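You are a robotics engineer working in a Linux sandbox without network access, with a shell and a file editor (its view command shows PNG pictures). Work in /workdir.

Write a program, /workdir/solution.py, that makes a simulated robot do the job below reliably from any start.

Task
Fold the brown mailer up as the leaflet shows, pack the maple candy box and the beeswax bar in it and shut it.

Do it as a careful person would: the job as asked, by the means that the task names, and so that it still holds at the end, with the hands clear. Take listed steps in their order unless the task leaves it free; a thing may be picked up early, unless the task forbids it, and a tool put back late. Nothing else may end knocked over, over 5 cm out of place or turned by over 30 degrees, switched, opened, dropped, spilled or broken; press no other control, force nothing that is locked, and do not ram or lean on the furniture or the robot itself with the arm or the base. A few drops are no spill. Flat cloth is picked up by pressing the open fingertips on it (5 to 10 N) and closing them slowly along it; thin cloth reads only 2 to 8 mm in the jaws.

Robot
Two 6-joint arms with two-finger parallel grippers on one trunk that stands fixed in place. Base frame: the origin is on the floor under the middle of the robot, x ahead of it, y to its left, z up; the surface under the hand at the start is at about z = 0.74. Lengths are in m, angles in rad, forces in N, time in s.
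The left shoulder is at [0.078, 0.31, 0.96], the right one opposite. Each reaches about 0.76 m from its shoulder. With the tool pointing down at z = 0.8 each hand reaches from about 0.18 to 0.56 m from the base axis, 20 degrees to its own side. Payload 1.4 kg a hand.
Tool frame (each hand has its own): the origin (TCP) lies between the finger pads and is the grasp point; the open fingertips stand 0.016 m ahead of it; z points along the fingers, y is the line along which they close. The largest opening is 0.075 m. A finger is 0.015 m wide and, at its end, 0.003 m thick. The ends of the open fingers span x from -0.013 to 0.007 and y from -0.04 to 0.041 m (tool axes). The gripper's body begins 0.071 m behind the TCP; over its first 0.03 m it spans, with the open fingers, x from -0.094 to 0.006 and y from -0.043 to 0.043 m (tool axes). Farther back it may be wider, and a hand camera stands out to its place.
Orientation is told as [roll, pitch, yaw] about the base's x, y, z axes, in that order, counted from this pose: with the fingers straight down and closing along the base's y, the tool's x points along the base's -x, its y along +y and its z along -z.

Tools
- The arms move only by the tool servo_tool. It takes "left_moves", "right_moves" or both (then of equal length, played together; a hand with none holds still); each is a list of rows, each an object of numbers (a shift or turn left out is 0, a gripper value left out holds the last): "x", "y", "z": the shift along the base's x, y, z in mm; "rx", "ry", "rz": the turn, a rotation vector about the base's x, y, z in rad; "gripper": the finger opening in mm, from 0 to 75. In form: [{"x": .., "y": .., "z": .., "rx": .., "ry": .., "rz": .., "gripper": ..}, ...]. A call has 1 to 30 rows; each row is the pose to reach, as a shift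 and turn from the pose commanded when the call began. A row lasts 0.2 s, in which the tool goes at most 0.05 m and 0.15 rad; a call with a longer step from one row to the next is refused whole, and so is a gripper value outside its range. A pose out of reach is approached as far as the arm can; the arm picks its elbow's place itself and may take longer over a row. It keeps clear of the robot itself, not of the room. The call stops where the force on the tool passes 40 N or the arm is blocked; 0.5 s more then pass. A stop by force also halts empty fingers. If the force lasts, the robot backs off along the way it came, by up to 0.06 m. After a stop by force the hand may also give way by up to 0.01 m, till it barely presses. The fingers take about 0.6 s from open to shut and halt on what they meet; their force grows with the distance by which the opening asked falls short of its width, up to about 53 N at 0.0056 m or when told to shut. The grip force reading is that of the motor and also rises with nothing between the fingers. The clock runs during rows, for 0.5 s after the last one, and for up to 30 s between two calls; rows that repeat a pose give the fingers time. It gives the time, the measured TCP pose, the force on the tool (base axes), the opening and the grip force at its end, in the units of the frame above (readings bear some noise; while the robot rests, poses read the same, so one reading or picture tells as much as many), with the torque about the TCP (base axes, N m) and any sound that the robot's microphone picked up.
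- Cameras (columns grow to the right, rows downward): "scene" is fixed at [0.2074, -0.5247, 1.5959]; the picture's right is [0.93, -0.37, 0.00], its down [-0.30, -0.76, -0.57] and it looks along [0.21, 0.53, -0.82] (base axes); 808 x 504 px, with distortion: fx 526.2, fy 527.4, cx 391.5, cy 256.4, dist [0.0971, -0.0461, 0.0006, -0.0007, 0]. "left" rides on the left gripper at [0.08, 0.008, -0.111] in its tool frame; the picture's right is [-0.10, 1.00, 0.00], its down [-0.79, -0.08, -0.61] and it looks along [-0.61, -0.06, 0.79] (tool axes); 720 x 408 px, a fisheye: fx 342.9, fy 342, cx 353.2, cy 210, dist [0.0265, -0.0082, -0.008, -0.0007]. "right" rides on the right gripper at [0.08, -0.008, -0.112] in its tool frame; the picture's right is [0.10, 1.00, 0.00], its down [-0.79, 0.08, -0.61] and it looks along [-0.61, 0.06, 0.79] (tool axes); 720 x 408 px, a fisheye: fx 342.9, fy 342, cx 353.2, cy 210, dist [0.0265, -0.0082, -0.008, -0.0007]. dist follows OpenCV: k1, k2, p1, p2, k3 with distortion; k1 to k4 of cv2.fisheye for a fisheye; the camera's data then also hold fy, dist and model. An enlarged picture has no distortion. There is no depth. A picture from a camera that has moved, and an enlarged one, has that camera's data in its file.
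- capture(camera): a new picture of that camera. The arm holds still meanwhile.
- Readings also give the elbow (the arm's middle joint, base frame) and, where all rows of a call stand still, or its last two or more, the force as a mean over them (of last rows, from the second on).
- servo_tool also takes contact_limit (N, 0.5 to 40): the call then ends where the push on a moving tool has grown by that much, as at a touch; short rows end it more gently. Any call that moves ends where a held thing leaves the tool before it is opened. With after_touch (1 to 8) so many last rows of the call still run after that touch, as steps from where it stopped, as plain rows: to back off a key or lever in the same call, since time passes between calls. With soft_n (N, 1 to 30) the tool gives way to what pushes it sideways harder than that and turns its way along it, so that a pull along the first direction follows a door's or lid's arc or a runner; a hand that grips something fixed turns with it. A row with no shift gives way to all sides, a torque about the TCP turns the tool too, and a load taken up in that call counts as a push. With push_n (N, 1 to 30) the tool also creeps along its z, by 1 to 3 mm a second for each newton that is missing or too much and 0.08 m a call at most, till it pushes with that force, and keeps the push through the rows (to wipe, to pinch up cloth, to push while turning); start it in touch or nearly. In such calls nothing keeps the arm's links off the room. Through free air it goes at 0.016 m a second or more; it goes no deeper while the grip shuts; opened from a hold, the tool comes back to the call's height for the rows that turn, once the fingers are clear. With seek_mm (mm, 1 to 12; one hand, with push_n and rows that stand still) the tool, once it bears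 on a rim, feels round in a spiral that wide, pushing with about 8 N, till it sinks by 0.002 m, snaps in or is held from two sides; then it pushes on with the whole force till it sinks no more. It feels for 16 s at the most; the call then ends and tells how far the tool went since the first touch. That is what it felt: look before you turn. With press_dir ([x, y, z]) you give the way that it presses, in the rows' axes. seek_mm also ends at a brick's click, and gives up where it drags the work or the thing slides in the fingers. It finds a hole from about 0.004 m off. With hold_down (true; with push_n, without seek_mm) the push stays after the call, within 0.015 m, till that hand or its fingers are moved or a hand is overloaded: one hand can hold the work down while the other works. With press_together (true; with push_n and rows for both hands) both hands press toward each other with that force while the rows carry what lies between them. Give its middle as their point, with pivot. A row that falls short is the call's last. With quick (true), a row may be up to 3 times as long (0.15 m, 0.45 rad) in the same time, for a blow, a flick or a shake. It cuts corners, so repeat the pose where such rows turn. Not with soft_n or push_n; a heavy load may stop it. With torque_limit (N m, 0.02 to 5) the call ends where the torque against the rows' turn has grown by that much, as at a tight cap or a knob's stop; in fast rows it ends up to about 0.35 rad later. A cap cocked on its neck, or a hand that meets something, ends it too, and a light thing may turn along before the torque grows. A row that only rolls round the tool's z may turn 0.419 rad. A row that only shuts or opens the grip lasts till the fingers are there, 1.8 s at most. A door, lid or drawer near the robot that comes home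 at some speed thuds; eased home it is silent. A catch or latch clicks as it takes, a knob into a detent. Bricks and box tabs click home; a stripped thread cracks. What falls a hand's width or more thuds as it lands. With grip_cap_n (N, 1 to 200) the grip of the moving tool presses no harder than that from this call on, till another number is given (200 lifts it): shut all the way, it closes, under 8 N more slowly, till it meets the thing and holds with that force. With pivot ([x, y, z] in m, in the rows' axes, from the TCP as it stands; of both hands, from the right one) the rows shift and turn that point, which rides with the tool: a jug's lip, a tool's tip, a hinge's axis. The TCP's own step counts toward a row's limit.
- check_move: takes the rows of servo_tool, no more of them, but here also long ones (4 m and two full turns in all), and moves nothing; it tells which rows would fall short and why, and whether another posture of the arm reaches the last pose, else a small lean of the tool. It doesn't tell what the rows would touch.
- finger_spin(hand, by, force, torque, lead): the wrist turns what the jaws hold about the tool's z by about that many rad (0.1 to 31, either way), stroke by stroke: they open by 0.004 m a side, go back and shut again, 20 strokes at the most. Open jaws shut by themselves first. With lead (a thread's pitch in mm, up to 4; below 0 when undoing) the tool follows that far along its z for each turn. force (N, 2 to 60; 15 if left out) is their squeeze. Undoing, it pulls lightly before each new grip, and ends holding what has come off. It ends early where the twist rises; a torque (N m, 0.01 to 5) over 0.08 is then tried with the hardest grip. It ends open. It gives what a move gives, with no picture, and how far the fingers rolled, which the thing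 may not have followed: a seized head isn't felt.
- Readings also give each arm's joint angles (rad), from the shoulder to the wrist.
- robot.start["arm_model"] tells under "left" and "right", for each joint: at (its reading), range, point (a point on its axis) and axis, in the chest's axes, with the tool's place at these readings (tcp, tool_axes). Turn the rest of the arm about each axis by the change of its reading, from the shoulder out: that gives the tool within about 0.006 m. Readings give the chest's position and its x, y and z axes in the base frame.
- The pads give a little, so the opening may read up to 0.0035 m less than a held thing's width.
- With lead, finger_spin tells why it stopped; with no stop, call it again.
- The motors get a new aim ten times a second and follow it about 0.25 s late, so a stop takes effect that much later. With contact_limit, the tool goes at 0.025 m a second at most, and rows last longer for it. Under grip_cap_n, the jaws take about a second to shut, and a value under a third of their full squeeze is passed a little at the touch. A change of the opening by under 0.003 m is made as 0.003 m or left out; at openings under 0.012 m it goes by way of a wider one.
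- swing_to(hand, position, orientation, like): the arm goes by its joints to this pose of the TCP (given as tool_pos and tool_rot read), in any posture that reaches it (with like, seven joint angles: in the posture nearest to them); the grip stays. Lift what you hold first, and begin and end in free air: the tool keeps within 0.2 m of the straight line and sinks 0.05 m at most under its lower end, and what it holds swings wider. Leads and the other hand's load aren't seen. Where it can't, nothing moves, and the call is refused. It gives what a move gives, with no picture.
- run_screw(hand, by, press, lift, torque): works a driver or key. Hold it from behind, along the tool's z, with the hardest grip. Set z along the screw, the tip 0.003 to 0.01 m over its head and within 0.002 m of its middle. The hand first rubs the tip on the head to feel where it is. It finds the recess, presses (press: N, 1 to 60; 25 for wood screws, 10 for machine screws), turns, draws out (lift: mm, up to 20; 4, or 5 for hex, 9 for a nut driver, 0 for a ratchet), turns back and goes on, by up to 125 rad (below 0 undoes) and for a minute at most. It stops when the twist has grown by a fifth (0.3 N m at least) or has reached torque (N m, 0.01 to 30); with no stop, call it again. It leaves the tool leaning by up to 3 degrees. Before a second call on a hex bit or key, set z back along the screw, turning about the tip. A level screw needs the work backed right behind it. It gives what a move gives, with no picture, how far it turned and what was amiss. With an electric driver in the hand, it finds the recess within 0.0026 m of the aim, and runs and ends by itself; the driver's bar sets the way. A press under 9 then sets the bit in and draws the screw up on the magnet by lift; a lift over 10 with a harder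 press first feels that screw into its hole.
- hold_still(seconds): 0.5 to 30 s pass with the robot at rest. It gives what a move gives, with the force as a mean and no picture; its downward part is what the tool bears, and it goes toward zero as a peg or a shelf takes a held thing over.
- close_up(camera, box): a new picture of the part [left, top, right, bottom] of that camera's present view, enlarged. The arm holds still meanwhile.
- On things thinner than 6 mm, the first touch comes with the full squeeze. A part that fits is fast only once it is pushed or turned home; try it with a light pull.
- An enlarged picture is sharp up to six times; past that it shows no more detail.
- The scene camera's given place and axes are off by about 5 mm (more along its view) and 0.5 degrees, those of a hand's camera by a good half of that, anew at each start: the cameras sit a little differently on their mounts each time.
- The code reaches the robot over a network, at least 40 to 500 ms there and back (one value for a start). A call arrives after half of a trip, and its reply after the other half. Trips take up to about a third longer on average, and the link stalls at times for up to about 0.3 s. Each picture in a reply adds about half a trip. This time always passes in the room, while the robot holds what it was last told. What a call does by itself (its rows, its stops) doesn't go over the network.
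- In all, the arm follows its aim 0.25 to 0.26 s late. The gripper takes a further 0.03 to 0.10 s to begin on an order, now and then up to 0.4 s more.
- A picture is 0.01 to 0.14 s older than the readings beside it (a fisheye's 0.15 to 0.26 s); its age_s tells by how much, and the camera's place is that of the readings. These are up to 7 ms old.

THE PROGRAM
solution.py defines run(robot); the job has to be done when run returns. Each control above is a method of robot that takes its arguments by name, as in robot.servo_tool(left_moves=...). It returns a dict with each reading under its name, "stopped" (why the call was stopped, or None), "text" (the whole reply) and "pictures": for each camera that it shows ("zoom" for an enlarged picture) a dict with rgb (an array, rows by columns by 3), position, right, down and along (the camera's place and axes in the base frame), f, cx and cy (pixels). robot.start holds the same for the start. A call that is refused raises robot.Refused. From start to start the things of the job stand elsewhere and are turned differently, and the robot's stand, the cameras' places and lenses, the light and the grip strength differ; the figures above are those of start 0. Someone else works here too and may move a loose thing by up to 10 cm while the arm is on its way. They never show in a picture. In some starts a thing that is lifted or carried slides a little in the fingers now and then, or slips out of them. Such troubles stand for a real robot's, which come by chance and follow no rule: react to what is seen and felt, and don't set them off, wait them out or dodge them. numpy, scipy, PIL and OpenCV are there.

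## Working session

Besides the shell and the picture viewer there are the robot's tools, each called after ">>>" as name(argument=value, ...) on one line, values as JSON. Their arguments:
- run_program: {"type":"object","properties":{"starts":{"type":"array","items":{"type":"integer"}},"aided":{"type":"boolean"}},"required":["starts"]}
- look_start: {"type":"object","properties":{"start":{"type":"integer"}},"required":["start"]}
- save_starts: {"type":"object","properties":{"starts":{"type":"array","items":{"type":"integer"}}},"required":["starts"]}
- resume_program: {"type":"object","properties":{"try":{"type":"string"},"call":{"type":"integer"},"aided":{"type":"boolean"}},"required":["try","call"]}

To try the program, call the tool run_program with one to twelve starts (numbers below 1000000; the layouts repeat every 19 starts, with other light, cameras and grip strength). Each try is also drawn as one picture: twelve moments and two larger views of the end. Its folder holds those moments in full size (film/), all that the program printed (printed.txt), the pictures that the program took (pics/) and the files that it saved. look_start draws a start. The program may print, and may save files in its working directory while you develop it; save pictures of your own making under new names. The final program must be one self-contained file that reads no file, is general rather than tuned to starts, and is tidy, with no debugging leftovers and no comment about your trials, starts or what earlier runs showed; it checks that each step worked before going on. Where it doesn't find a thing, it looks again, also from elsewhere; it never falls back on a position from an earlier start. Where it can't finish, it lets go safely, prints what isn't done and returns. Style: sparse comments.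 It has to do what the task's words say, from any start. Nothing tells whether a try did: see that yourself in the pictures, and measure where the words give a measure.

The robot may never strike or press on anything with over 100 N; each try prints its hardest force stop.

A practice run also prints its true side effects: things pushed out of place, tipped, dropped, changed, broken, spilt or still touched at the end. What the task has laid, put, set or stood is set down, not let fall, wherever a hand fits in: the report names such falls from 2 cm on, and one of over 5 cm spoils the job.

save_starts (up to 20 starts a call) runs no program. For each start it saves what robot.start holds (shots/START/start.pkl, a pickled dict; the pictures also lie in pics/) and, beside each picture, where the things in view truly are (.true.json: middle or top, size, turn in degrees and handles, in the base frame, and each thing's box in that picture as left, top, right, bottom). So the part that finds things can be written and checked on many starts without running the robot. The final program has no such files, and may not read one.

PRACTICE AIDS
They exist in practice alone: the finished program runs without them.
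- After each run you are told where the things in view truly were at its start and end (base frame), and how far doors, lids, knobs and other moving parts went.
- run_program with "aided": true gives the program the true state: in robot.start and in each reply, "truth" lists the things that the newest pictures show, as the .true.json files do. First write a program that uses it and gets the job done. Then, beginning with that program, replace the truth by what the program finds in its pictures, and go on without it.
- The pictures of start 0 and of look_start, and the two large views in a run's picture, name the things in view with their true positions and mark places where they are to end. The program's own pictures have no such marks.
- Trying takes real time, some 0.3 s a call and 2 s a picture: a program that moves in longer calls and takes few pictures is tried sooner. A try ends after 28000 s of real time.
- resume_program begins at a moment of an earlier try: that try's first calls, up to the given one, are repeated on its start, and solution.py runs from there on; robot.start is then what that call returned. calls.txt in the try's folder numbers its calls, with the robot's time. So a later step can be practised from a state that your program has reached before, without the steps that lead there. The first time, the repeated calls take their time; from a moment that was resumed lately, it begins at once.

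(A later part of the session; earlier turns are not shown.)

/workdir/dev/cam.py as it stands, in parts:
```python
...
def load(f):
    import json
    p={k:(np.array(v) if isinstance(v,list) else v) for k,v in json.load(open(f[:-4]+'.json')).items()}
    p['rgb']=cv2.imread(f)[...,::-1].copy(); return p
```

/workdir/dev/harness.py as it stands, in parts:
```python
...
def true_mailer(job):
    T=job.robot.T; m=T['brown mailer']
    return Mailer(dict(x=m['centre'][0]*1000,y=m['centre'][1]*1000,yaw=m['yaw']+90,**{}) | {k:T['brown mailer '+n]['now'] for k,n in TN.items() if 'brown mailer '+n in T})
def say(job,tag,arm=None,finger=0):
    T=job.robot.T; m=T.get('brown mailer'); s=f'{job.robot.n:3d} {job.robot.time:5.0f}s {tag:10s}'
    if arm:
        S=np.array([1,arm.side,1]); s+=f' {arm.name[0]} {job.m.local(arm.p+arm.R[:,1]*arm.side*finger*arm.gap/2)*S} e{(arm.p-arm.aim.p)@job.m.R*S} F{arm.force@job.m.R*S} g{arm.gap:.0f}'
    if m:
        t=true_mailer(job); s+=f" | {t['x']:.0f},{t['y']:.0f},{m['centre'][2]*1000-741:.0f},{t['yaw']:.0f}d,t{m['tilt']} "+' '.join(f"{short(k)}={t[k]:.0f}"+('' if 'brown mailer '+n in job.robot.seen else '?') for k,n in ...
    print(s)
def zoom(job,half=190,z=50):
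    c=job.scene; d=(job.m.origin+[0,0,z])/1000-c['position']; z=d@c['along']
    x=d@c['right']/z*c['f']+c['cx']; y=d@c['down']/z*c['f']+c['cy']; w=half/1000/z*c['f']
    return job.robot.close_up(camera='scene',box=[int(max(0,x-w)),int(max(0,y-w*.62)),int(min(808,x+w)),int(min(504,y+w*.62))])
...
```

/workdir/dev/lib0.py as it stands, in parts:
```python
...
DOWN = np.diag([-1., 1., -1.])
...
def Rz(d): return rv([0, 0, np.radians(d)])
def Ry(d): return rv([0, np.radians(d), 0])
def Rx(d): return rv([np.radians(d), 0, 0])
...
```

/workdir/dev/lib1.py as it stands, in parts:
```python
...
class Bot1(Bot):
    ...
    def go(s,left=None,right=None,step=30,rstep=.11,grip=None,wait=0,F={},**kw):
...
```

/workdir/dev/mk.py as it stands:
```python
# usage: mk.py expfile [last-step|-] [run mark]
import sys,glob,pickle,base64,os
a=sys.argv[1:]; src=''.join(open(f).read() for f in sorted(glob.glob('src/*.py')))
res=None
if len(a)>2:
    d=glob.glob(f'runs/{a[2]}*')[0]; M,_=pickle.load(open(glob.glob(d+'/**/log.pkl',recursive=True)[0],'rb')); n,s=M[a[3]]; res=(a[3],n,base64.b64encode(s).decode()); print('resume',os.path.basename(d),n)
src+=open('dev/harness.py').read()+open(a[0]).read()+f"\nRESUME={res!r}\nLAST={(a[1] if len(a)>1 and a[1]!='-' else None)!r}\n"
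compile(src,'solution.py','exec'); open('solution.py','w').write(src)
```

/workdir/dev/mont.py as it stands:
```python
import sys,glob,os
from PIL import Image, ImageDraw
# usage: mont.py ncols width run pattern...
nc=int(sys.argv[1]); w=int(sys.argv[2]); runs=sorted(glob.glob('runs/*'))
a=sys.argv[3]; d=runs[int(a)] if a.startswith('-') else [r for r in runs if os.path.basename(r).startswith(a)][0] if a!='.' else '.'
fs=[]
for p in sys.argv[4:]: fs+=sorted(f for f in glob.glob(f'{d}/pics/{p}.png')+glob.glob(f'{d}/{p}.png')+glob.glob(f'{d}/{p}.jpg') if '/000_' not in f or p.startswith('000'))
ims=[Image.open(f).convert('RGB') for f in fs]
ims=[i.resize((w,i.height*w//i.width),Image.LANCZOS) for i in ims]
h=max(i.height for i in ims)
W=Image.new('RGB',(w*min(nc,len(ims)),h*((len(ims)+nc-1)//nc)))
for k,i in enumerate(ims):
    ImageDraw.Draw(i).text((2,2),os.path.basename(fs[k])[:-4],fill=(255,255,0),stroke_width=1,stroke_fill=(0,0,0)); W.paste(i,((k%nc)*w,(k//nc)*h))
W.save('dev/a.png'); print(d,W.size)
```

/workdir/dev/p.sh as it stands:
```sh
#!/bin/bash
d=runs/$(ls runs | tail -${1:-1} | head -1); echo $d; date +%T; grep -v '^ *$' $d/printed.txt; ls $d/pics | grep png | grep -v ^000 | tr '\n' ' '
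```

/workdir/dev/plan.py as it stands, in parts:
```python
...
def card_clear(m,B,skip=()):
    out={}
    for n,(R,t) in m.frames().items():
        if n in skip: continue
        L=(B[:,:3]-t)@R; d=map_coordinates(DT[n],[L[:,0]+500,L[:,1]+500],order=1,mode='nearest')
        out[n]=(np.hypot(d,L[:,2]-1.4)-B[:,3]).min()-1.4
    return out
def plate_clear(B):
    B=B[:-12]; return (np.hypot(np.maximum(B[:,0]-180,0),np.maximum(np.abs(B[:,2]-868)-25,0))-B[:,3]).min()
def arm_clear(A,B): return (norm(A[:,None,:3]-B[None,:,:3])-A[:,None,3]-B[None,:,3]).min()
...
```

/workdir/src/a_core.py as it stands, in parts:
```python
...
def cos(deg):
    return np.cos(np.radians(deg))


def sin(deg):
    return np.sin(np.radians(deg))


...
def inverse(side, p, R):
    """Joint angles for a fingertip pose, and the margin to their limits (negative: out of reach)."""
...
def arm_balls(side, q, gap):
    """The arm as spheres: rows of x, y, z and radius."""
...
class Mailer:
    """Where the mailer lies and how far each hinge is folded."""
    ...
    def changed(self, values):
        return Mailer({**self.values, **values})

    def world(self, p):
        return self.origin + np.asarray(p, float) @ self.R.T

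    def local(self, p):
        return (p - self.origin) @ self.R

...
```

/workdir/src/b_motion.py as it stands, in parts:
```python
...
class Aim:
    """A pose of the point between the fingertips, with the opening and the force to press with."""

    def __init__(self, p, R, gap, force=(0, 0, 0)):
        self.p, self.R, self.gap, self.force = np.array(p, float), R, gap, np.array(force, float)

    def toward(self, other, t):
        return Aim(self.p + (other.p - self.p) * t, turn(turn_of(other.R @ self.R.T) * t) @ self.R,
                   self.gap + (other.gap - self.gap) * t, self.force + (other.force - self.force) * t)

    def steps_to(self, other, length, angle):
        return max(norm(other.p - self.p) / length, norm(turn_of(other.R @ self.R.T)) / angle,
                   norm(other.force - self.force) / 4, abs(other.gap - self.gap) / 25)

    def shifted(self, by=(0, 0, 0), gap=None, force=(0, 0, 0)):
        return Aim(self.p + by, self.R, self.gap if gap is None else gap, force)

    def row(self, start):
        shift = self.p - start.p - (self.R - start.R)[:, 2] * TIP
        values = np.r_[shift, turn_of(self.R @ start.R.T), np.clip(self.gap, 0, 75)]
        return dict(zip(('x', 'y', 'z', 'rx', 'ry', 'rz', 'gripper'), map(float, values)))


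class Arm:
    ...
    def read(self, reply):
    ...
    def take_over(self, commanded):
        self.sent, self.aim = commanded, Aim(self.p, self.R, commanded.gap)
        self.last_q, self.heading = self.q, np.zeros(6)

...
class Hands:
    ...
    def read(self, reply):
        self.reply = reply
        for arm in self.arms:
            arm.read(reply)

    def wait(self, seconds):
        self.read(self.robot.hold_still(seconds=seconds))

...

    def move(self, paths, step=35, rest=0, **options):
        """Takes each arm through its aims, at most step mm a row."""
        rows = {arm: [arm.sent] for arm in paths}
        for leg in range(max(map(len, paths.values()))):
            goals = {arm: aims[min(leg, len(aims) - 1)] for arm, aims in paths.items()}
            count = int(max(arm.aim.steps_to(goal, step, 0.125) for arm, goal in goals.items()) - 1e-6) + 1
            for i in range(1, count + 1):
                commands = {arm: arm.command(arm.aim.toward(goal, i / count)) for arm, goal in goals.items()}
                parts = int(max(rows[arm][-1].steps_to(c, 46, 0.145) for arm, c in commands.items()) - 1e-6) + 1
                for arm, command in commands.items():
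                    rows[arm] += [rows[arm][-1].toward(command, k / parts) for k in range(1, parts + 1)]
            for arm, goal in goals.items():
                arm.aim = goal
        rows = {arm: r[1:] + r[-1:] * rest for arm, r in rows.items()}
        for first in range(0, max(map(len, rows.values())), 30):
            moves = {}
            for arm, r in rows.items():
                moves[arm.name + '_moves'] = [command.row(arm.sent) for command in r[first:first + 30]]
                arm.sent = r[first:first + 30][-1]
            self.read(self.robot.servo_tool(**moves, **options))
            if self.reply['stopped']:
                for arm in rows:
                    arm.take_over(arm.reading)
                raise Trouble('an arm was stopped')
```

View /workdir/dev/a.png

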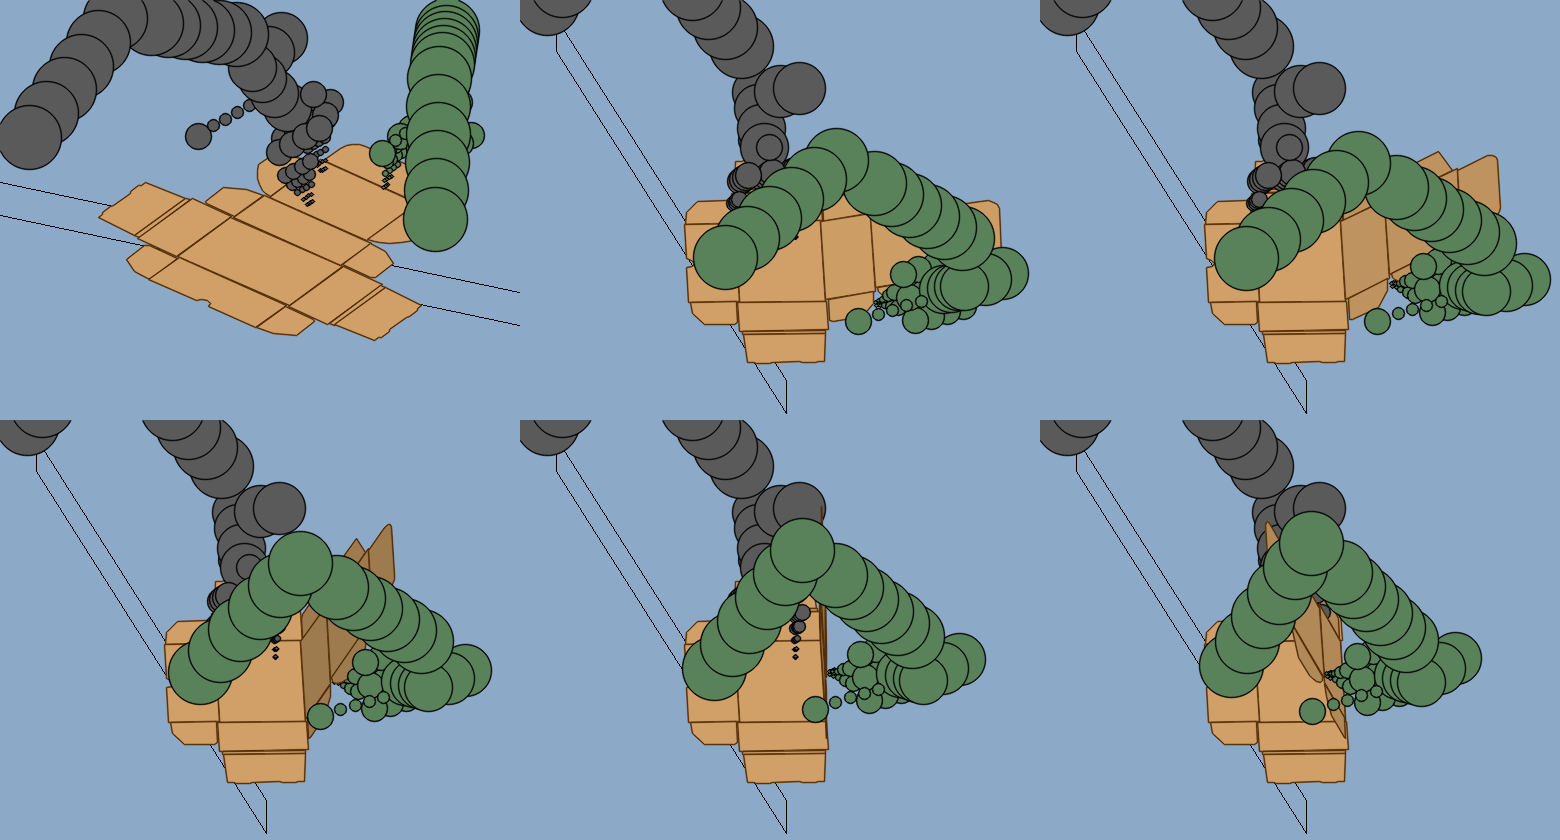

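```bash
cd /workdir; cat > dev/x1.py <<'E'

class Job(Hands):
    def __init__(self, robot):
        super().__init__(robot)
        for arm,o in zip(self.arms,([1.54,0.74,0.2,2.25,1.27,0.52],[0.31,-0.03,0.95,0.71,1.94,-4.02])):
            arm.offsets=np.radians(o); arm.read(robot.start); arm.take_over(arm.sent)
        self.look()
    def look(self):
        self.m=true_mailer(self)
    def at(self, arm, u, v, z, out=0, near=0, spin=0, yaw=0, gap=0, finger=0, force=(0,0,0), m=None):
        m, s = m or self.m, arm.side
        R = m.R @ Rz(yaw*s) @ Rx(-out*s) @ Ry(-near) @ Rz(-spin*s) @ DOWN
        return Aim(m.world([u, v*s, z]) - R[:,1]*s*finger*gap/2, R, gap, m.R @ (np.array(force)*[1,s,1]))
    def where(self, arm, finger=0):
        return self.m.local(arm.p+arm.R[:,1]*arm.side*finger*arm.gap/2)*[1,arm.side,1]
    def press(self, arm, u, v, force=22, yaw=0, gap=70, out=40, high=50):
        aim=self.at(arm,u,v,6,out=out,spin=90,yaw=yaw,gap=gap)
        self.go(arm,aim.shifted(UP*high),aim.shifted(UP*15),aim,aim.shifted(force=-UP*force))
    def lift(self, arm, by=40):
        self.go(arm,arm.aim.shifted(),arm.aim.shifted(UP*by))

def drag(j,arm,x,y,yaw,u=0,v=0,hy=0):
    j.press(arm,u,v,8,yaw=hy,high=100); say(j,'press',arm)
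    m=j.m.changed(dict(x=x,y=y,yaw=yaw))
    j.go(arm,j.at(arm,u,v,6,out=40,spin=90,yaw=hy,gap=70,force=(0,0,-8),m=m),step=12); say(j,'dragged',arm)
    j.lift(arm); j.look()
def place(j):
    drag(j,j.left,335,30,-15) if j.go(j.right,Aim([330,-300,920],DOWN,75)) is None else 0
def edge_lift(j,arm,u,v,length,angle,N=8,t=10):
    kw=dict(out=t,gap=60,finger=1)
    j.go(arm,j.at(arm,u,v+14,25,**kw))
    j.go(arm,j.at(arm,u,v+10,0,force=(0,0,-1),**kw),j.at(arm,u,v-5,0,force=(0,0,-1),**kw),j.at(arm,u,v,0,force=(0,-N,-1),**kw),step=4); say(j,'touch',arm,1)
    E=lambda a,N,T=.5: j.at(arm,u,v-length*(1-cos(a)),length*sin(a),force=(0,-N*cos(a)-T*sin(a),T*cos(a)-N*sin(a)),**kw)
    j.go(arm,*[E(angle*k/8,N) for k in range(1,9)],step=8,rest=5); say(j,'lift',arm,1)
    j.go(arm,E(angle*.5,N,0),E(angle*.5,0,0),j.at(arm,u,v+15,35,**kw)); say(j,'rel',arm,1)
def wing(j):
    j.press(j.left,172,30,24,yaw=20); say(j,'hold',j.left)
    j.go(j.right,j.at(j.right,180,150,90,out=10,gap=60,finger=1))
    edge_lift(j,j.right,181,131,54,55)
    j.lift(j.left); j.look(); zoom(j)
def back(j):
    R=j.right
    j.press(j.left,-40,25,24,yaw=15); say(j,'hold',j.left)
    j.go(R,j.at(R,150,150,25,out=55)); j.go(R,j.at(R,145,140,4,out=55),j.at(R,135,110,4,out=55),step=8); say(j,'under',R)
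    def A(w,r=65):
        d=np.interp(w,[0,60,110],[10,8,4])
        return j.at(R,54+r*cos(w)+d*sin(w),np.interp(w,[15,60],[95,72]),r*sin(w)-d*cos(w),out=np.interp(w,[15,35],[55,65]),yaw=np.interp(w,[15,45],[-10,-25]))
    w0=10
    for w in (15,30,45,60,75,90,110):
        j.go(R,*[A(x) for x in range(w0+5,w+1,5)],step=8); say(j,f'w {w}',R); w0=w
        if w in (30,60,110): zoom(j); j.robot.capture(camera='right')
    j.wait(5)
    j.go(R,*[A(x) for x in range(110,45,-10)]); j.go(R,j.at(R,120,160,50,out=60)); say(j,'rel',R)
STEPS=[place,wing,back]
E
python3 dev/mk.py dev/x1.py
```

```text
(no output)
```

>>> run_program(starts=[4], aided=true)

```text
start 4: the program ran to its end; ended at 32 s after 13 calls; force stops 1, the hardest at 40 N; side effects: gift box is still touched; gift box front is still touched; picture: runs/019_start4/film.png
truly, at the start (base frame, m): brown mailer middle [0.419, 0.02, 0.741], turned -72.0 degrees; maple candy box middle [0.542, 0.26, 0.749], turned -105.0 degrees; brown mailer inside top [0.423, 0.021, 0.743], turned -72.0 degrees; beeswax bar middle [0.485, -0.336, 0.748], turned 107.0 degrees; brown mailer right front ear middle [0.372, -0.109, 0.741], turned to -0.0 degrees (shut 90.0, open 0.0); brown mailer front wall middle [0.338, -0.006, 0.741], turned to 0.0 degrees (shut 90.0, open 0.0); brown mailer right outer wall middle [0.455, -0.094, 0.741], turned to -0.0 degrees (shut 90.0, open 0.0); brown mailer right wall top middle [0.466, -0.128, 0.741], turned to 0.0 degrees (shut 90.0, open 0.0); brown mailer right inner wall middle [0.476, -0.16, 0.741], turned to 0.0 degrees (shut 90.0, open 0.0); brown mailer left front ear middle [0.306, 0.098, 0.741], turned to -0.0 degrees (shut 90.0, open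 0.0); brown mailer right back ear middle [0.532, -0.058, 0.741], turned to 0.0 degrees (shut 90.0, open 0.0); brown mailer back wall middle [0.5, 0.046, 0.741], turned to -0.0 degrees (shut 90.0, open 0.0); brown mailer left outer wall middle [0.382, 0.134, 0.741], turned to -0.0 degrees (shut 90.0, open 0.0); brown mailer left inner wall middle [0.361, 0.2, 0.741], turned to 0.0 degrees (shut 90.0, open 0.0); brown mailer left wall top middle [0.372, 0.167, 0.741], turned to 0.0 degrees (shut 90.0, open 0.0); brown mailer right lid wing middle [0.611, -0.024, 0.741], turned to 0.0 degrees (shut 90.0, open 0.0)
truly, at the end (base frame, m): brown mailer middle [0.379, 0.033, 0.741], turned -76.0 degrees; maple candy box middle [0.542, 0.26, 0.749], turned -105.0 degrees; brown mailer inside top [0.383, 0.034, 0.743], turned -76.0 degrees; beeswax bar middle [0.485, -0.336, 0.748], turned 107.0 degrees; brown mailer front wall middle [0.297, 0.012, 0.741], turned to -0.0 degrees (shut 90.0, open 0.0); brown mailer left front ear middle [0.271, 0.117, 0.742], turned to 0.0 degrees (shut 90.0, open 0.0); brown mailer left outer wall middle [0.35, 0.149, 0.742], turned to 0.0 degrees (shut 90.0, open 0.0); brown mailer right back ear middle [0.488, -0.052, 0.742], turned to 0.0 degrees (shut 90.0, open 0.0); brown mailer left wall top middle [0.341, 0.183, 0.742], turned to -0.0 degrees (shut 90.0, open 0.0); brown mailer right wall top middle [0.418, -0.117, 0.742], turned to 0.0 degrees (shut 90.0, open 0.0); brown mailer right inner wall middle [0.426, -0.151, 0.742], turned to 0.0 degrees (shut 90.0, open 0.0); brown mailer right lid wing middle [0.569, -0.023, 0.742], turned to 0.0 degrees (shut 90.0, open 0.0); brown mailer back wall middle [0.462, 0.054, 0.742],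 turned to 0.0 degrees (shut 90.0, open 0.0); brown mailer right outer wall middle [0.409, -0.084, 0.742], turned to 0.0 degrees (shut 90.0, open 0.0); brown mailer left back ear middle [0.434, 0.159, 0.742], turned to 0.0 degrees (shut 90.0, open 0.0); brown mailer left inner wall middle [0.333, 0.216, 0.742], turned to -0.0 degrees (shut 90.0, open 0.0)
truly, parts that move: brown mailer right front ear turns from 90 (shut) to 0 (open) degrees: -0 at the start, -0 to -0 on the way, 0 at the end; brown mailer front wall turns from 90 (shut) to 0 (open) degrees: 0 at the start, 0 to 0 on the way, -0 at the end; brown mailer right outer wall turns from 90 (shut) to 0 (open) degrees: -0 at the start, -0 to -0 on the way, 0 at the end; brown mailer right wall top turns from 90 (shut) to 0 (open) degrees: 0 at the start, 0 to 0 on the way, 0 at the end; brown mailer right inner wall turns from 90 (shut) to 0 (open) degrees: 0 at the start, 0 to 0 on the way, 0 at the end; brown mailer left front ear turns from 90 (shut) to 0 (open) degrees: -0 at the start, -0 to -0 on the way, 0 at the end; brown mailer right back ear turns from 90 (shut) to 0 (open) degrees: 0 at the start, 0 to 0 on the way, 0 at the end; brown mailer back wall turns from 90 (shut) to 0 (open) degrees: -0 at the start, -0 to -0 on the way, 0 at the end
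```

```bash
cd /workdir; dev/p.sh; python3 dev/mont.py 2 640 -1 '*'
```

```text
runs/019_start4
09:24:04
  2     7s press      l [-8.7  7.7  1.5] e[-8.7  7.7 -4.5] F[-0.   2.1 10.4] g69 | 420,19,0,18d,t0 
  3     9s dragged    l [-60.3  29.5   6.4] e[16.5 -6.   0.4] F[ 3.3 -2.3  6.1] g69 | 383,33,1,15d,t0 
  4    11s MARK place | 376,34,1,14d,t0 
  5    14s hold       l [158.4  39.   -8.5] e[-13.6   9.  -14.5] F[-2.3 -1.6 25. ] g69 | 377,34,1,14d,t0 
   !! 6 ['right hand out of reach, approached as far as the arm can: row 8 (row 8: joint 4 at its end (1 is at the shoulder); short by 0.004 m and 0.0 rad)']
  8    21s touch      r [ 93.9 142.8  32.1] e[-85.5  12.3  34.7] F[1.1 0.3 0. ] g60 | 377,34,1,14d,t0 
  9    24s lift       r [ 81.  141.   46.5] e[-97.5  33.2   2.8] F[ 2.4 -0.7 -0.9] g60 | 377,34,1,14d,t0 
 10    26s rel        r [ 89.7 199.4  58.2] e[-88.4  53.3  22.3] F[ 2.5  0.3 -0.7] g60 | 377,34,1,14d,t0 
 12    28s MARK wing  | 378,34,1,14d,t0 
   !! 13 ['stopped in row 12 (left hand): the force on the tool passed its limit at 40 N (the readings are from after the stop); the commanded pose is now the measured one']
k (most recent call last):
  File "solution.py", line 345, in run
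    f(job); mark(job,f.__name__)
    ~^^^^^
  File "solution.py", line 392, in back
    j.press(j.left,-40,25,24,yaw=15); say(j,'hold',j.left)
    ~~~~~~~^^^^^^^^^^^^^^^^^^^^^^^^^
  File "solution.py", line 367, in press
    self.go(arm,aim.shifted(UP*high),aim.shifted(UP*15),aim,aim.shifted(force=-UP*force))
    ~~~~~~~^^^^^^^^^^^^^^^^^^^^^^^^^^^^^^^^^^^^^^^^^^^^^^^^^^^^^^^^^^^^^^^^^^^^^^^^^^^^^^
  File "solution.py", line 259, in go
    self.move({arm: aims}, **options)
    ~~~~~~~~~^^^^^^^^^^^^^^^^^^^^^^^^
  File "solution.py", line 284, in move
    raise Trouble('an arm was stopped')
<run_path>.Trouble: an arm was stopped
 13    31s failed     | 379,33,0,14d,t0 
real 33
016_zoom.png runs/019_start4 (1280, 500)
```

```bash
cd /workdir; python3 - <<'E'
s=open('src/b_motion.py').read()
s=s.replace('''with the opening and the force to press with."""

    def __init__(self, p, R, gap, force=(0, 0, 0)):
        self.p, self.R, self.gap, self.force = np.array(p, float), R, gap, np.array(force, float)
''','''the opening, the force to press with, and mm a row."""

    def __init__(self, p, R, gap, force=(0, 0, 0), pace=35):
        self.p, self.R, self.gap, self.force, self.pace = np.array(p, float), R, gap, np.array(force, float), pace
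''').replace('''force=(0, 0, 0)):
        return Aim(self.p + by, self.R, self.gap if gap is None else gap, force)''','''force=(0, 0, 0), pace=35):
        return Aim(self.p + by, self.R, self.gap if gap is None else gap, force, pace)''').replace('''paths, step=35, rest=0, **options):
        """Takes each arm through its aims, at most step mm a row."""''','''paths, rest=0, **options):
        """Takes each arm through its aims."""''').replace("steps_to(goal, step,","steps_to(goal, goal.pace,").replace("if self.reply['stopped']:","if self.reply['stopped'] or 'out of reach' in self.reply['text']:")
open('src/b_motion.py','w').write(s)
s=open('dev/x1.py').read()
s=s.replace("force=(0,0,0), m=None):","force=(0,0,0), m=None, pace=35):").replace("*[1,s,1]))","*[1,s,1]), pace)")
s=s.replace("aim.shifted(UP*15),aim,aim.shifted(force=-UP*force))","aim.shifted(UP*12,pace=20),aim.shifted(-UP*2,pace=4),aim.shifted(-UP*2,force=-UP*force))")
s=s.replace("    def lift(","""    def go(self, arm, *aims, step=None, **kw):
        for a in aims: a.pace=step or a.pace
        super().go(arm,*aims,**kw)
    def lift(""")
i=s.index('def drag'); k=s.index('def edge_lift')
s=s[:i]+'''def drag(j,x,y,yaw):
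    m=j.m.changed(dict(x=x,y=y,yaw=yaw)); kw=dict(out=30,spin=70); F=(0,0,-9)
    j.move({a:[j.at(a,0,125,110,**kw),j.at(a,0,125,16,pace=25,**kw),j.at(a,0,125,3,pace=4,**kw),j.at(a,0,125,3,force=F,**kw)] for a in j.arms})
    for a in j.arms: say(j,'press',a)
    j.move({a:[j.at(a,0,125,3,force=F,pace=10,m=j.m.changed({k:j.m[k]+(m[k]-j.m[k])*t for k in ('x','y','yaw')}),**kw) for t in (.25,.5,.75,1)] for a in j.arms})
    for a in j.arms: say(j,'dragged',a)
    j.move({a:[a.aim.shifted(),a.aim.shifted(UP*60)] for a in j.arms}); j.look()
def place(j):
    drag(j,335,30,-15)
'''+s[k:]
s=s.replace("""    j.press(j.left,172,30,24,yaw=20); say(j,'hold',j.left)
    j.go(j.right,j.at(j.right,180,150,90,out=10,gap=60,finger=1))
""","""    j.go(j.right,j.at(j.right,180,150,50,out=10,gap=60,finger=1))
    j.press(j.left,172,30,22,yaw=20); say(j,'hold',j.left)
""").replace("25,24,yaw","25,22,yaw")
open('dev/x1.py','w').write(s)
E
python3 dev/mk.py dev/x1.py
```

```text
(no output)
```

>>> run_program(starts=[4], aided=true)

```text
start 4: the program ran to its end; ended at 58 s after 30 calls; force stops 0; side effects: gift box is still touched; gift box front is still touched; picture: runs/020_start4/film.png
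truly, at the start (base frame, m): brown mailer middle [0.419, 0.02, 0.741], turned -72.0 degrees; maple candy box middle [0.542, 0.26, 0.749], turned -105.0 degrees; brown mailer inside top [0.423, 0.021, 0.743], turned -72.0 degrees; beeswax bar middle [0.485, -0.336, 0.748], turned 107.0 degrees; brown mailer right front ear middle [0.372, -0.109, 0.741], turned to -0.0 degrees (shut 90.0, open 0.0); brown mailer front wall middle [0.338, -0.006, 0.741], turned to 0.0 degrees (shut 90.0, open 0.0); brown mailer right outer wall middle [0.455, -0.094, 0.741], turned to -0.0 degrees (shut 90.0, open 0.0); brown mailer right wall top middle [0.466, -0.128, 0.741], turned to 0.0 degrees (shut 90.0, open 0.0); brown mailer right inner wall middle [0.476, -0.16, 0.741], turned to 0.0 degrees (shut 90.0, open 0.0); brown mailer left front ear middle [0.306, 0.098, 0.741], turned to -0.0 degrees (shut 90.0, open 0.0); brown mailer right back ear middle [0.532, -0.058, 0.741], turned to 0.0 degrees (shut 90.0, open 0.0); brown mailer back wall middle [0.5, 0.046, 0.741], turned to -0.0 degrees (shut 90.0, open 0.0); brown mailer left outer wall middle [0.382, 0.134, 0.741], turned to -0.0 degrees (shut 90.0, open 0.0); brown mailer left inner wall middle [0.361, 0.2, 0.741], turned to 0.0 degrees (shut 90.0, open 0.0); brown mailer left wall top middle [0.372, 0.167, 0.741], turned to 0.0 degrees (shut 90.0, open 0.0); brown mailer right lid wing middle [0.611, -0.024, 0.741], turned to 0.0 degrees (shut 90.0, open 0.0)
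truly, at the end (base frame, m): brown mailer middle [0.387, 0.022, 0.741], turned -85.0 degrees; maple candy box middle [0.542, 0.26, 0.749], turned -105.0 degrees; brown mailer inside top [0.391, 0.022, 0.743], turned -85.0 degrees; beeswax bar middle [0.485, -0.336, 0.748], turned 107.0 degrees; brown mailer front wall middle [0.302, 0.015, 0.741], turned to -0.0 degrees (shut 90.0, open 0.0); brown mailer left front ear middle [0.294, 0.123, 0.742], turned to 0.0 degrees (shut 90.0, open 0.0); brown mailer left outer wall middle [0.377, 0.142, 0.742], turned to 0.0 degrees (shut 90.0, open 0.0); brown mailer right back ear middle [0.48, -0.079, 0.742], turned to 1.0 degrees (shut 90.0, open 0.0); brown mailer right lid wing middle [0.564, -0.064, 0.742], turned to 0.1 degrees (shut 90.0, open 0.0); brown mailer left wall top middle [0.374, 0.176, 0.742], turned to 0.1 degrees (shut 90.0, open 0.0); brown mailer back wall middle [0.472, 0.029, 0.741], turned to -0.0 degrees (shut 90.0, open 0.0); brown mailer right inner wall middle [0.403, -0.166, 0.742], turned to 0.0 degrees (shut 90.0, open 0.0); brown mailer right wall top middle [0.4, -0.132, 0.742], turned to 0.2 degrees (shut 90.0, open 0.0); brown mailer left back ear middle [0.462, 0.137, 0.742], turned to 0.0 degrees (shut 90.0, open 0.0); brown mailer right front ear middle [0.312, -0.093, 0.742], turned to 0.0 degrees (shut 90.0, open 0.0); brown mailer right outer wall middle [0.397, -0.098, 0.742], turned to 0.0 degrees (shut 90.0, open 0.0)
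truly, parts that move: brown mailer right front ear turns from 90 (shut) to 0 (open) degrees: -0 at the start, -0 to -0 on the way, 0 at the end; brown mailer front wall turns from 90 (shut) to 0 (open) degrees: 0 at the start, 0 to 0 on the way, -0 at the end; brown mailer right outer wall turns from 90 (shut) to 0 (open) degrees: -0 at the start, -0 to -0 on the way, 0 at the end; brown mailer right wall top turns from 90 (shut) to 0 (open) degrees: 0 at the start, 0 to 0.2 on the way, 0.2 at the end; brown mailer right inner wall turns from 90 (shut) to 0 (open) degrees: 0 at the start, 0 to 0 on the way, 0 at the end; brown mailer left front ear turns from 90 (shut) to 0 (open) degrees: -0 at the start, -0 to -0 on the way, 0 at the end; brown mailer right back ear turns from 90 (shut) to 0 (open) degrees: 0 at the start, 0 to 1 on the way, 1 at the end; brown mailer back wall turns from 90 (shut) to 0 (open) degrees: -0 at the start, -0 to -0 on the way, -0 at the end
```

```bash
cd /workdir; dev/p.sh; python3 dev/mont.py 2 640 -1 '*'
```

```text
runs/020_start4
09:26:00
  1     5s press      l [ -4.7 126.8   0.7] e[-4.7  1.8 -2.3] F[-0.2  2.3 12. ] g0 | 419,20,0,18d,t0 
  1     5s press      r [ -0.2 124.4   1.4] e[-0.2 -0.6 -1.6] F[ 2.5  0.8 12.1] g0 | 419,20,0,18d,t0 
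  2     9s dragged    l [ -9.1 137.7   1.1] e[-0.4 -2.6 -1.9] F[-2.  -0.2  7.1] g0 | 387,22,0,5d,t0 
  2     9s dragged    r [-126.8   80.9    4.2] e[18.1 11.6  1.2] F[3.8 1.  4.9] g0 | 387,22,0,5d,t0 
  3    11s MARK place | 386,22,1,5d,t0 
  5    18s hold       l [164.   35.   -7.7] e[ -8.    5.  -11.7] F[ 2.6 -0.6 21.2] g70 | 386,22,1,5d,t0 
  7    22s touch      r [127.3 115.2   1.9] e[-54.7 -15.2   4.3] F[-0.8  0.1  1.4] g60 | 386,22,1,5d,t0 
  8    25s lift       r [106.1 105.4  12.3] e[-75.2  -2.1 -30.6] F[ 0.7  0.4 -1.1] g60 | 386,22,1,5d,t0 
  9    27s rel        r [123.5 159.6  26.5] e[-57.4  13.9  -8.1] F[ 1.7 -0.1 -0.6] g60 | 386,22,1,5d,t0 
 11    29s MARK wing  | 386,22,1,5d,t0 
 12    34s hold       l [-53.3  32.2  -5.6] e[-13.3   7.2  -9.6] F[ 0.2  1.9 26.2] g70 | 387,22,0,5d,t0 
 14    38s under      r [128.6 117.5   1.7] e[-6.4  7.5 -2.3] F[ 2.1  3.9 -0.4] g0 | 387,22,0,5d,t0 
 15    39s w 15       r [109.4  96.7  19.5] e[-9.8  1.7 11.9] F[-2.6 -0.6  0. ] g0 | 387,22,0,5d,t0 
 16    40s w 30       r [73.  94.7 20.1] e[-41.8   7.4  -4.6] F[-1.  -0.1  0.3] g0 | 387,22,0,5d,t0 
 19    42s w 45       r [70.3 84.2 18.4] e[-35.7   4.6 -21.6] F[ 0.9 -0.9 -0.8] g0 | 387,22,0,5d,t0 
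 20    43s w 60       r [68.6 74.8 25.3] e[-24.8   2.8 -27. ] F[-0.3  0.2 -1.4] g0 | 387,22,0,5d,t0 
 23    45s w 75       r [68.  71.3 34.9] e[ -9.4  -0.7 -26.1] F[-0.3 -0.5 -0.8] g0 | 387,22,0,5d,t0 
 24    46s w 90       r [73.8 70.2 44.8] e[ 14.2  -1.8 -20.2] F[-1.6  0.9  0.4] g0 | 387,22,0,5d,t0 
 25    48s w 110      r [56.4 68.8 24. ] e[ 20.9  -3.2 -38.4] F[ 0.9  0.3 -1.5] g0 | 387,22,0,5d,t0 
 30    58s rel        r [111.8 163.   47.5] e[-8.2  3.  -2.5] F[ 4.1  2.6 -0.4] g0 | 387,22,0,5d,t0 
 30    58s MARK back  | 387,22,0,5d,t0 
real 66
015_zoom.png 023_zoom.png 024_right.png 027_zoom.png 028_right.png 033_zoom.png 034_right.png runs/020_start4 (1280, 2000)
```

```bash
cd /workdir; python3 - <<'E'
s=open('dev/x1.py').read()
i=s.index('def drag')
open('dev/base.py','w').write(s[:i].replace("""        for a in aims: a.pace""","""        for a in aims:
            if inverse(arm.side,a.p,a.R)[1]<.03: print('   unreachable',arm.name,self.m.local(a.p),inverse(arm.side,a.p,a.R)[0].round(2).tolist())
            a.pace"""))
open('dev/x1.py','w').write(s[i:])
s=open('dev/mk.py').read().replace("+open(a[0]).read()","+''.join(open(f).read() for f in a[0].split(','))"); open('dev/mk.py','w').write(s)
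E
cat > dev/x2.py <<'E'
def test(j):
    a=j.right; d=1
    for kw in (dict(spin=45),dict(out=12,spin=90),dict(out=30,spin=90),dict(out=45,spin=90),dict(near=15),dict(near=30),dict(out=20),dict(out=5),dict(gap=30),dict(gap=30,near=20)):
        j.look(); F=(0,0,-12)
        j.go(a,j.at(a,0,0,40,**kw),j.at(a,0,0,14,pace=20,**kw),j.at(a,0,0,3,pace=4,**kw),j.at(a,0,0,3,force=F,**kw)); p=a.p; j.look(); o=j.m.origin
        j.go(a,a.aim.shifted((-8,50*d,0),force=(0,5*d,-12),pace=5)); print(kw,a.p-p,true_mailer(j).origin-o,a.force); d=-d
        j.lift(a)
STEPS=[test]
E
python3 dev/mk.py dev/base.py,dev/x2.py
```

```text
(no output)
```

>>> run_program(starts=[4], aided=true)

```text
start 4: the program ran to its end; ended at 79 s after 30 calls; force stops 0; side effects: none; picture: runs/021_start4/film.png
truly, at the start (base frame, m): brown mailer middle [0.419, 0.02, 0.741], turned -72.0 degrees; maple candy box middle [0.542, 0.26, 0.749], turned -105.0 degrees; brown mailer inside top [0.423, 0.021, 0.743], turned -72.0 degrees; beeswax bar middle [0.485, -0.336, 0.748], turned 107.0 degrees; brown mailer right front ear middle [0.372, -0.109, 0.741], turned to -0.0 degrees (shut 90.0, open 0.0); brown mailer front wall middle [0.338, -0.006, 0.741], turned to 0.0 degrees (shut 90.0, open 0.0); brown mailer right outer wall middle [0.455, -0.094, 0.741], turned to -0.0 degrees (shut 90.0, open 0.0); brown mailer right wall top middle [0.466, -0.128, 0.741], turned to 0.0 degrees (shut 90.0, open 0.0); brown mailer right inner wall middle [0.476, -0.16, 0.741], turned to 0.0 degrees (shut 90.0, open 0.0); brown mailer left front ear middle [0.306, 0.098, 0.741], turned to -0.0 degrees (shut 90.0, open 0.0); brown mailer right back ear middle [0.532, -0.058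, 0.741], turned to 0.0 degrees (shut 90.0, open 0.0); brown mailer back wall middle [0.5, 0.046, 0.741], turned to -0.0 degrees (shut 90.0, open 0.0); brown mailer left outer wall middle [0.382, 0.134, 0.741], turned to -0.0 degrees (shut 90.0, open 0.0); brown mailer left inner wall middle [0.361, 0.2, 0.741], turned to 0.0 degrees (shut 90.0, open 0.0); brown mailer left wall top middle [0.372, 0.167, 0.741], turned to 0.0 degrees (shut 90.0, open 0.0); brown mailer right lid wing middle [0.611, -0.024, 0.741], turned to 0.0 degrees (shut 90.0, open 0.0)
truly, at the end (base frame, m): brown mailer middle [0.38, -0.001, 0.741], turned -72.0 degrees; maple candy box middle [0.54, 0.265, 0.749], turned -104.0 degrees; brown mailer inside top [0.384, 0.0, 0.743], turned -72.0 degrees; beeswax bar middle [0.485, -0.336, 0.748], turned 107.0 degrees; brown mailer back wall middle [0.462, 0.024, 0.741], turned to -0.0 degrees (shut 90.0, open 0.0); brown mailer front wall middle [0.299, -0.027, 0.742], turned to 0.0 degrees (shut 90.0, open 0.0); brown mailer right outer wall middle [0.416, -0.116, 0.742], turned to 0.0 degrees (shut 90.0, open 0.0); brown mailer left outer wall middle [0.344, 0.113, 0.742], turned to 0.0 degrees (shut 90.0, open 0.0); brown mailer right back ear middle [0.493, -0.08, 0.742], turned to 0.0 degrees (shut 90.0, open 0.0); brown mailer right front ear middle [0.333, -0.13, 0.742], turned to 0.0 degrees (shut 90.0, open 0.0); brown mailer left back ear middle [0.428, 0.128, 0.742], turned to 0.0 degrees (shut 90.0, open 0.0); brown mailer left front ear middle [0.267, 0.077, 0.742], turned to 0.0 degrees (shut 90.0, open 0.0); brown mailer right wall top middle [0.427, -0.149, 0.742], turned to -0.0 degrees (shut 90.0, open 0.0); brown mailer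 left wall top middle [0.334, 0.146, 0.742], turned to -0.0 degrees (shut 90.0, open 0.0); brown mailer lid middle [0.542, 0.05, 0.741], turned to 0.0 degrees (shut 90.0, open 0.0); brown mailer right inner wall middle [0.437, -0.182, 0.742], turned to -0.0 degrees (shut 90.0, open 0.0)
truly, parts that move: brown mailer right front ear turns from 90 (shut) to 0 (open) degrees: -0 at the start, -0 to -0 on the way, 0 at the end; brown mailer front wall turns from 90 (shut) to 0 (open) degrees: 0 at the start, 0 to 0 on the way, 0 at the end; brown mailer right outer wall turns from 90 (shut) to 0 (open) degrees: -0 at the start, -0 to -0 on the way, 0 at the end; brown mailer right wall top turns from 90 (shut) to 0 (open) degrees: 0 at the start, 0 to 0 on the way, -0 at the end; brown mailer right inner wall turns from 90 (shut) to 0 (open) degrees: 0 at the start, 0 to 0 on the way, -0 at the end; brown mailer left front ear turns from 90 (shut) to 0 (open) degrees: -0 at the start, -0 to -0 on the way, 0 at the end; brown mailer right back ear turns from 90 (shut) to 0 (open) degrees: 0 at the start, 0 to 0 on the way, 0 at the end; brown mailer back wall turns from 90 (shut) to 0 (open) degrees: -0 at the start, -0 to -0 on the way, -0 at the end
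```

```bash
cd /workdir; dev/p.sh
```

```text
runs/021_start4
09:28:19
   unreachable right [ 7.8 50.   3. ] [0.83, 1.5, 0.24, 1.4, 1.57, -0.27]
{'spin': 45} [-5.6 34.4  3. ] [-5. 17.  0.] [ 2.3 -6.3 14.6]
   unreachable right [ 7.8 50.   3. ] [0.83, 1.5, 0.24, 1.4, 1.57, -0.27]
   unreachable right [ 7.8 50.  43. ] [0.83, 1.42, 0.24, 1.48, 1.57, -0.27]
{'out': 12, 'spin': 90} [ -5.  -47.9   0.8] [ -3. -34.   0.] [1.1 6.3 9.2]
{'out': 30, 'spin': 90} [-3.9 36.9  0.8] [-1. 26.  0.] [-0.5 -7.7 13.3]
{'out': 45, 'spin': 90} [ -1.4 -48.    0.3] [ -3. -28.   0.] [ 1.   5.3 11.7]
{'near': 15} [-5.9 36.9  1.2] [-4. 26.  0.] [ 0.7 -7.2 12.3]
{'near': 30} [ -8.  -46.9   0.4] [ -7. -32.   0.] [ 0.5  5.  10.5]
{'out': 20} [-2.3 39.8  1.3] [ 0. 30.  0.] [-1.6 -6.7 11.5]
{'out': 5} [ -1.9 -46.4   0.8] [ -3. -32.   0.] [ 3.1  5.  11. ]
{'gap': 30} [-2.3 45.5  1.4] [-2. 35.  0.] [-1.1 -7.8  9. ]
{'gap': 30, 'near': 20} [ -6.5 -50.2   0.3] [ -6. -35.   0.] [ 1.5  5.8 12.4]
 30    79s MARK test  | 380,-1,0,18d,t0 
real 98
```

```bash
cd /workdir; cat >> dev/plan.py <<'E'
def pose(s,m,u,v,z,out=0,near=0,spin=0,yaw=0,gap=0,finger=0):
    R=m.R@Rz(yaw*s)@Rx(-out*s)@Ry(-near)@Rz(-spin*s)@DOWN
    q,mg=inverse(s,m.world([u,v*s,z])-R[:,1]*s*finger*gap/2,R); return arm_balls(s,q,gap),mg,q
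def show(tag,s,m,*a,other=None,skip=(),**kw):
    B,mg,q=pose(s,m,*a,**kw); c=card_clear(m,B[B[:,3]>2.5],skip); c=sorted(c.items(),key=lambda kv:kv[1])[:3]
    print(f'{tag:10s} mg {mg:.2f} q4-6',np.round(q[3:],2).tolist(),f'plate {plate_clear(B):.0f} table {(B[B[:,3]>3.5,2]-B[B[:,3]>3.5,3]).min()-740:.0f} maxx {(B[:,0]+B[:,3]).max():.0f}',f'arm {arm_clear(B,other):.0f}' if other is not None else '',' '.join(f'{k if isinstance(k,str) else k[0]+"RL"[k[1]>0]}:{v:.0f}' for k,v in c))
    return B
E
cat > dev/t.py <<'E'
exec(open('dev/plan.py').read())
import json
P=pickle.load(open('dev/poses.pkl','rb'))
def sc(B,mg,q): return min(mg*100,plate_clear(B))
for i in range(19):
    c,a,_=P[i]; m=Mailer(dict(x=c[0]*1000,y=c[1]*1000,yaw=np.degrees(a))); o=[]
    for s in (1,-1):
        a1=min(sc(*pose(s,m,181,141,0,out=10,gap=60,finger=1)),sc(*pose(s,m,181,110,45,out=10,gap=60,finger=1)),sc(*pose(-s,m,172,30,3,out=40,spin=90,yaw=25,gap=70)))
        a2=min(sc(*pose(s,m,54+65*cos(w)+8*sin(w),np.interp(w,[15,60],[95,72]),65*sin(w)-8*cos(w),out=60,yaw=np.interp(w,[15,60],[0,-20]))) for w in (15,30,45,60,80,100))
        f=min(sc(*pose(s,m,-128,62,0,near=22,spin=90,gap=60,finger=-1)),sc(*pose(s,m,-50,62,60,near=10,spin=90,gap=60,finger=-1)))
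        o.append(f'wing {a1:4.0f} raise {a2:4.0f} front {f:4.0f}')
    T={}
    for cam in ('scene','left','right'):
        t=json.load(open(f'shots/{i}/pics/000_{cam}.true.json'))
        for e in (t if isinstance(t,list) else t['things']): T[e['name']]=e
    print(f"{i:2d} {m['x']:.0f} {m['y']:4.0f} {m['yaw']:3.0f} | L",' | R '.join(o),[(np.array(T[k]['centre'][:2])*1000).astype(int).tolist() for k in ('maple candy box','beeswax bar') if k in T])
E
python3 dev/t.py
```

```text
 0 299  -36  -9 | L wing   -8 raise   24 front  -30 | R wing   52 raise   49 front  -30 [[567, 174], [351, -324]]
 1 337   -4 -17 | L wing  -44 raise  -34 front  -17 | R wing   42 raise   50 front  -24 [[325, 377], [572, -384]]
 2 301  -56  24 | L wing   73 raise   26 front  -30 | R wing  -11 raise  -47 front  -30 [[441, 218], [406, -349]]
 3 364   88  24 | L wing  -13 raise   49 front  -16 | R wing -122 raise -108 front   15 [[574, 357], [463, -200]]
 4 419   20  18 | L wing  -12 raise   45 front   40 | R wing -120 raise -114 front   58 [[542, 260], [485, -336]]
 5 343  100  -7 | L wing   -3 raise  -39 front  -18 | R wing  -15 raise   51 front  -20 [[530, 317], [499, -140]]
 6 441   99  -4 | L wing  -76 raise  -74 front   61 | R wing -104 raise  -36 front   22 [[404, 360], [523, -285]]
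 7 423   83 -16 | L wing  -89 raise -102 front   52 | R wing  -40 raise   41 front   31 [[553, 333], [546, -216]]
 8 282  -76  14 | L wing   51 raise   44 front  -30 | R wing   25 raise   -2 front  -30 [[562, 224], [490, -401]]
 9 265   17   1 | L wing   54 raise   49 front  -30 | R wing   39 raise   49 front  -30 [[424, 327], [322, -367]]
10 345   96  28 | L wing  -13 raise   49 front  -16 | R wing -121 raise -111 front    3 [[588, 351], [533, -132]]
11 279   23 -11 | L wing   18 raise   19 front  -30 | R wing   60 raise   50 front  -30 [[473, 249], [470, -228]]
12 307  -23 -16 | L wing  -28 raise  -22 front  -30 | R wing   62 raise   49 front  -30 [[472, 144], [451, -308]]
13 307    1 -17 | L wing  -21 raise  -29 front  -30 | R wing   63 raise   50 front  -30 [[470, 418], [315, -326]]
14 370 -143 -12 | L wing -120 raise  -68 front    7 | R wing  -14 raise   15 front    0 [[425, 321], [567, -353]]
15 373    7  26 | L wing    8 raise   52 front  -16 | R wing  -94 raise -101 front   26 [[398, 278], [582, -221]]
16 371   26   1 | L wing  -18 raise   10 front    1 | R wing  -38 raise    1 front    1 [[602, 358], [559, -158]]
17 255    2 -23 | L wing    4 raise   -7 front  -30 | R wing   87 raise  -16 front  -30 [[313, 281], [410, -349]]
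18 243  -47 -30 | L wing  -26 raise  -29 front  -30 | R wing   57 raise  -16 front  -30 [[542, 247], [473, -316]]
```

```bash
cd /workdir; cat > dev/x2.py <<'E'
def test(j):
    a=j.right; d=-1
    for kw,N,pace in ((dict(out=30,spin=90),14,5),(dict(out=30,spin=90),14,15),(dict(gap=30,near=20),14,5),(dict(gap=30),14,5),(dict(gap=30),6,5),(dict(gap=70,out=20,spin=90),20,5)):
        j.look(); F=(0,0,-N)
        j.go(a,j.at(a,0,0,40,**kw),j.at(a,0,0,14,pace=20,**kw),j.at(a,0,0,3,pace=4,**kw),j.at(a,0,0,3,force=F,**kw)); print(kw,N,pace)
        for k in range(3):
            p=a.p; j.look(); o=j.m.origin
            j.go(a,a.aim.shifted((-3,30*d,0),force=(0,.5*N*d,-N),pace=pace)); print('  ',a.p-p,true_mailer(j).origin-o,a.force)
        d=-d; j.lift(a)
    j.look(); kw=dict(gap=70,out=20,spin=90)
    j.press(a,0,0,16,out=20)
    for y in (-15,-30):
        j.go(a,j.at(a,0,0,4,force=(0,0,-16),m=j.m.changed({'yaw':j.m['yaw']+y}),**kw)); say(j,f'turn {y}',a)
STEPS=[test]
E
python3 dev/mk.py dev/base.py,dev/x2.py
```

```text
(no output)
```

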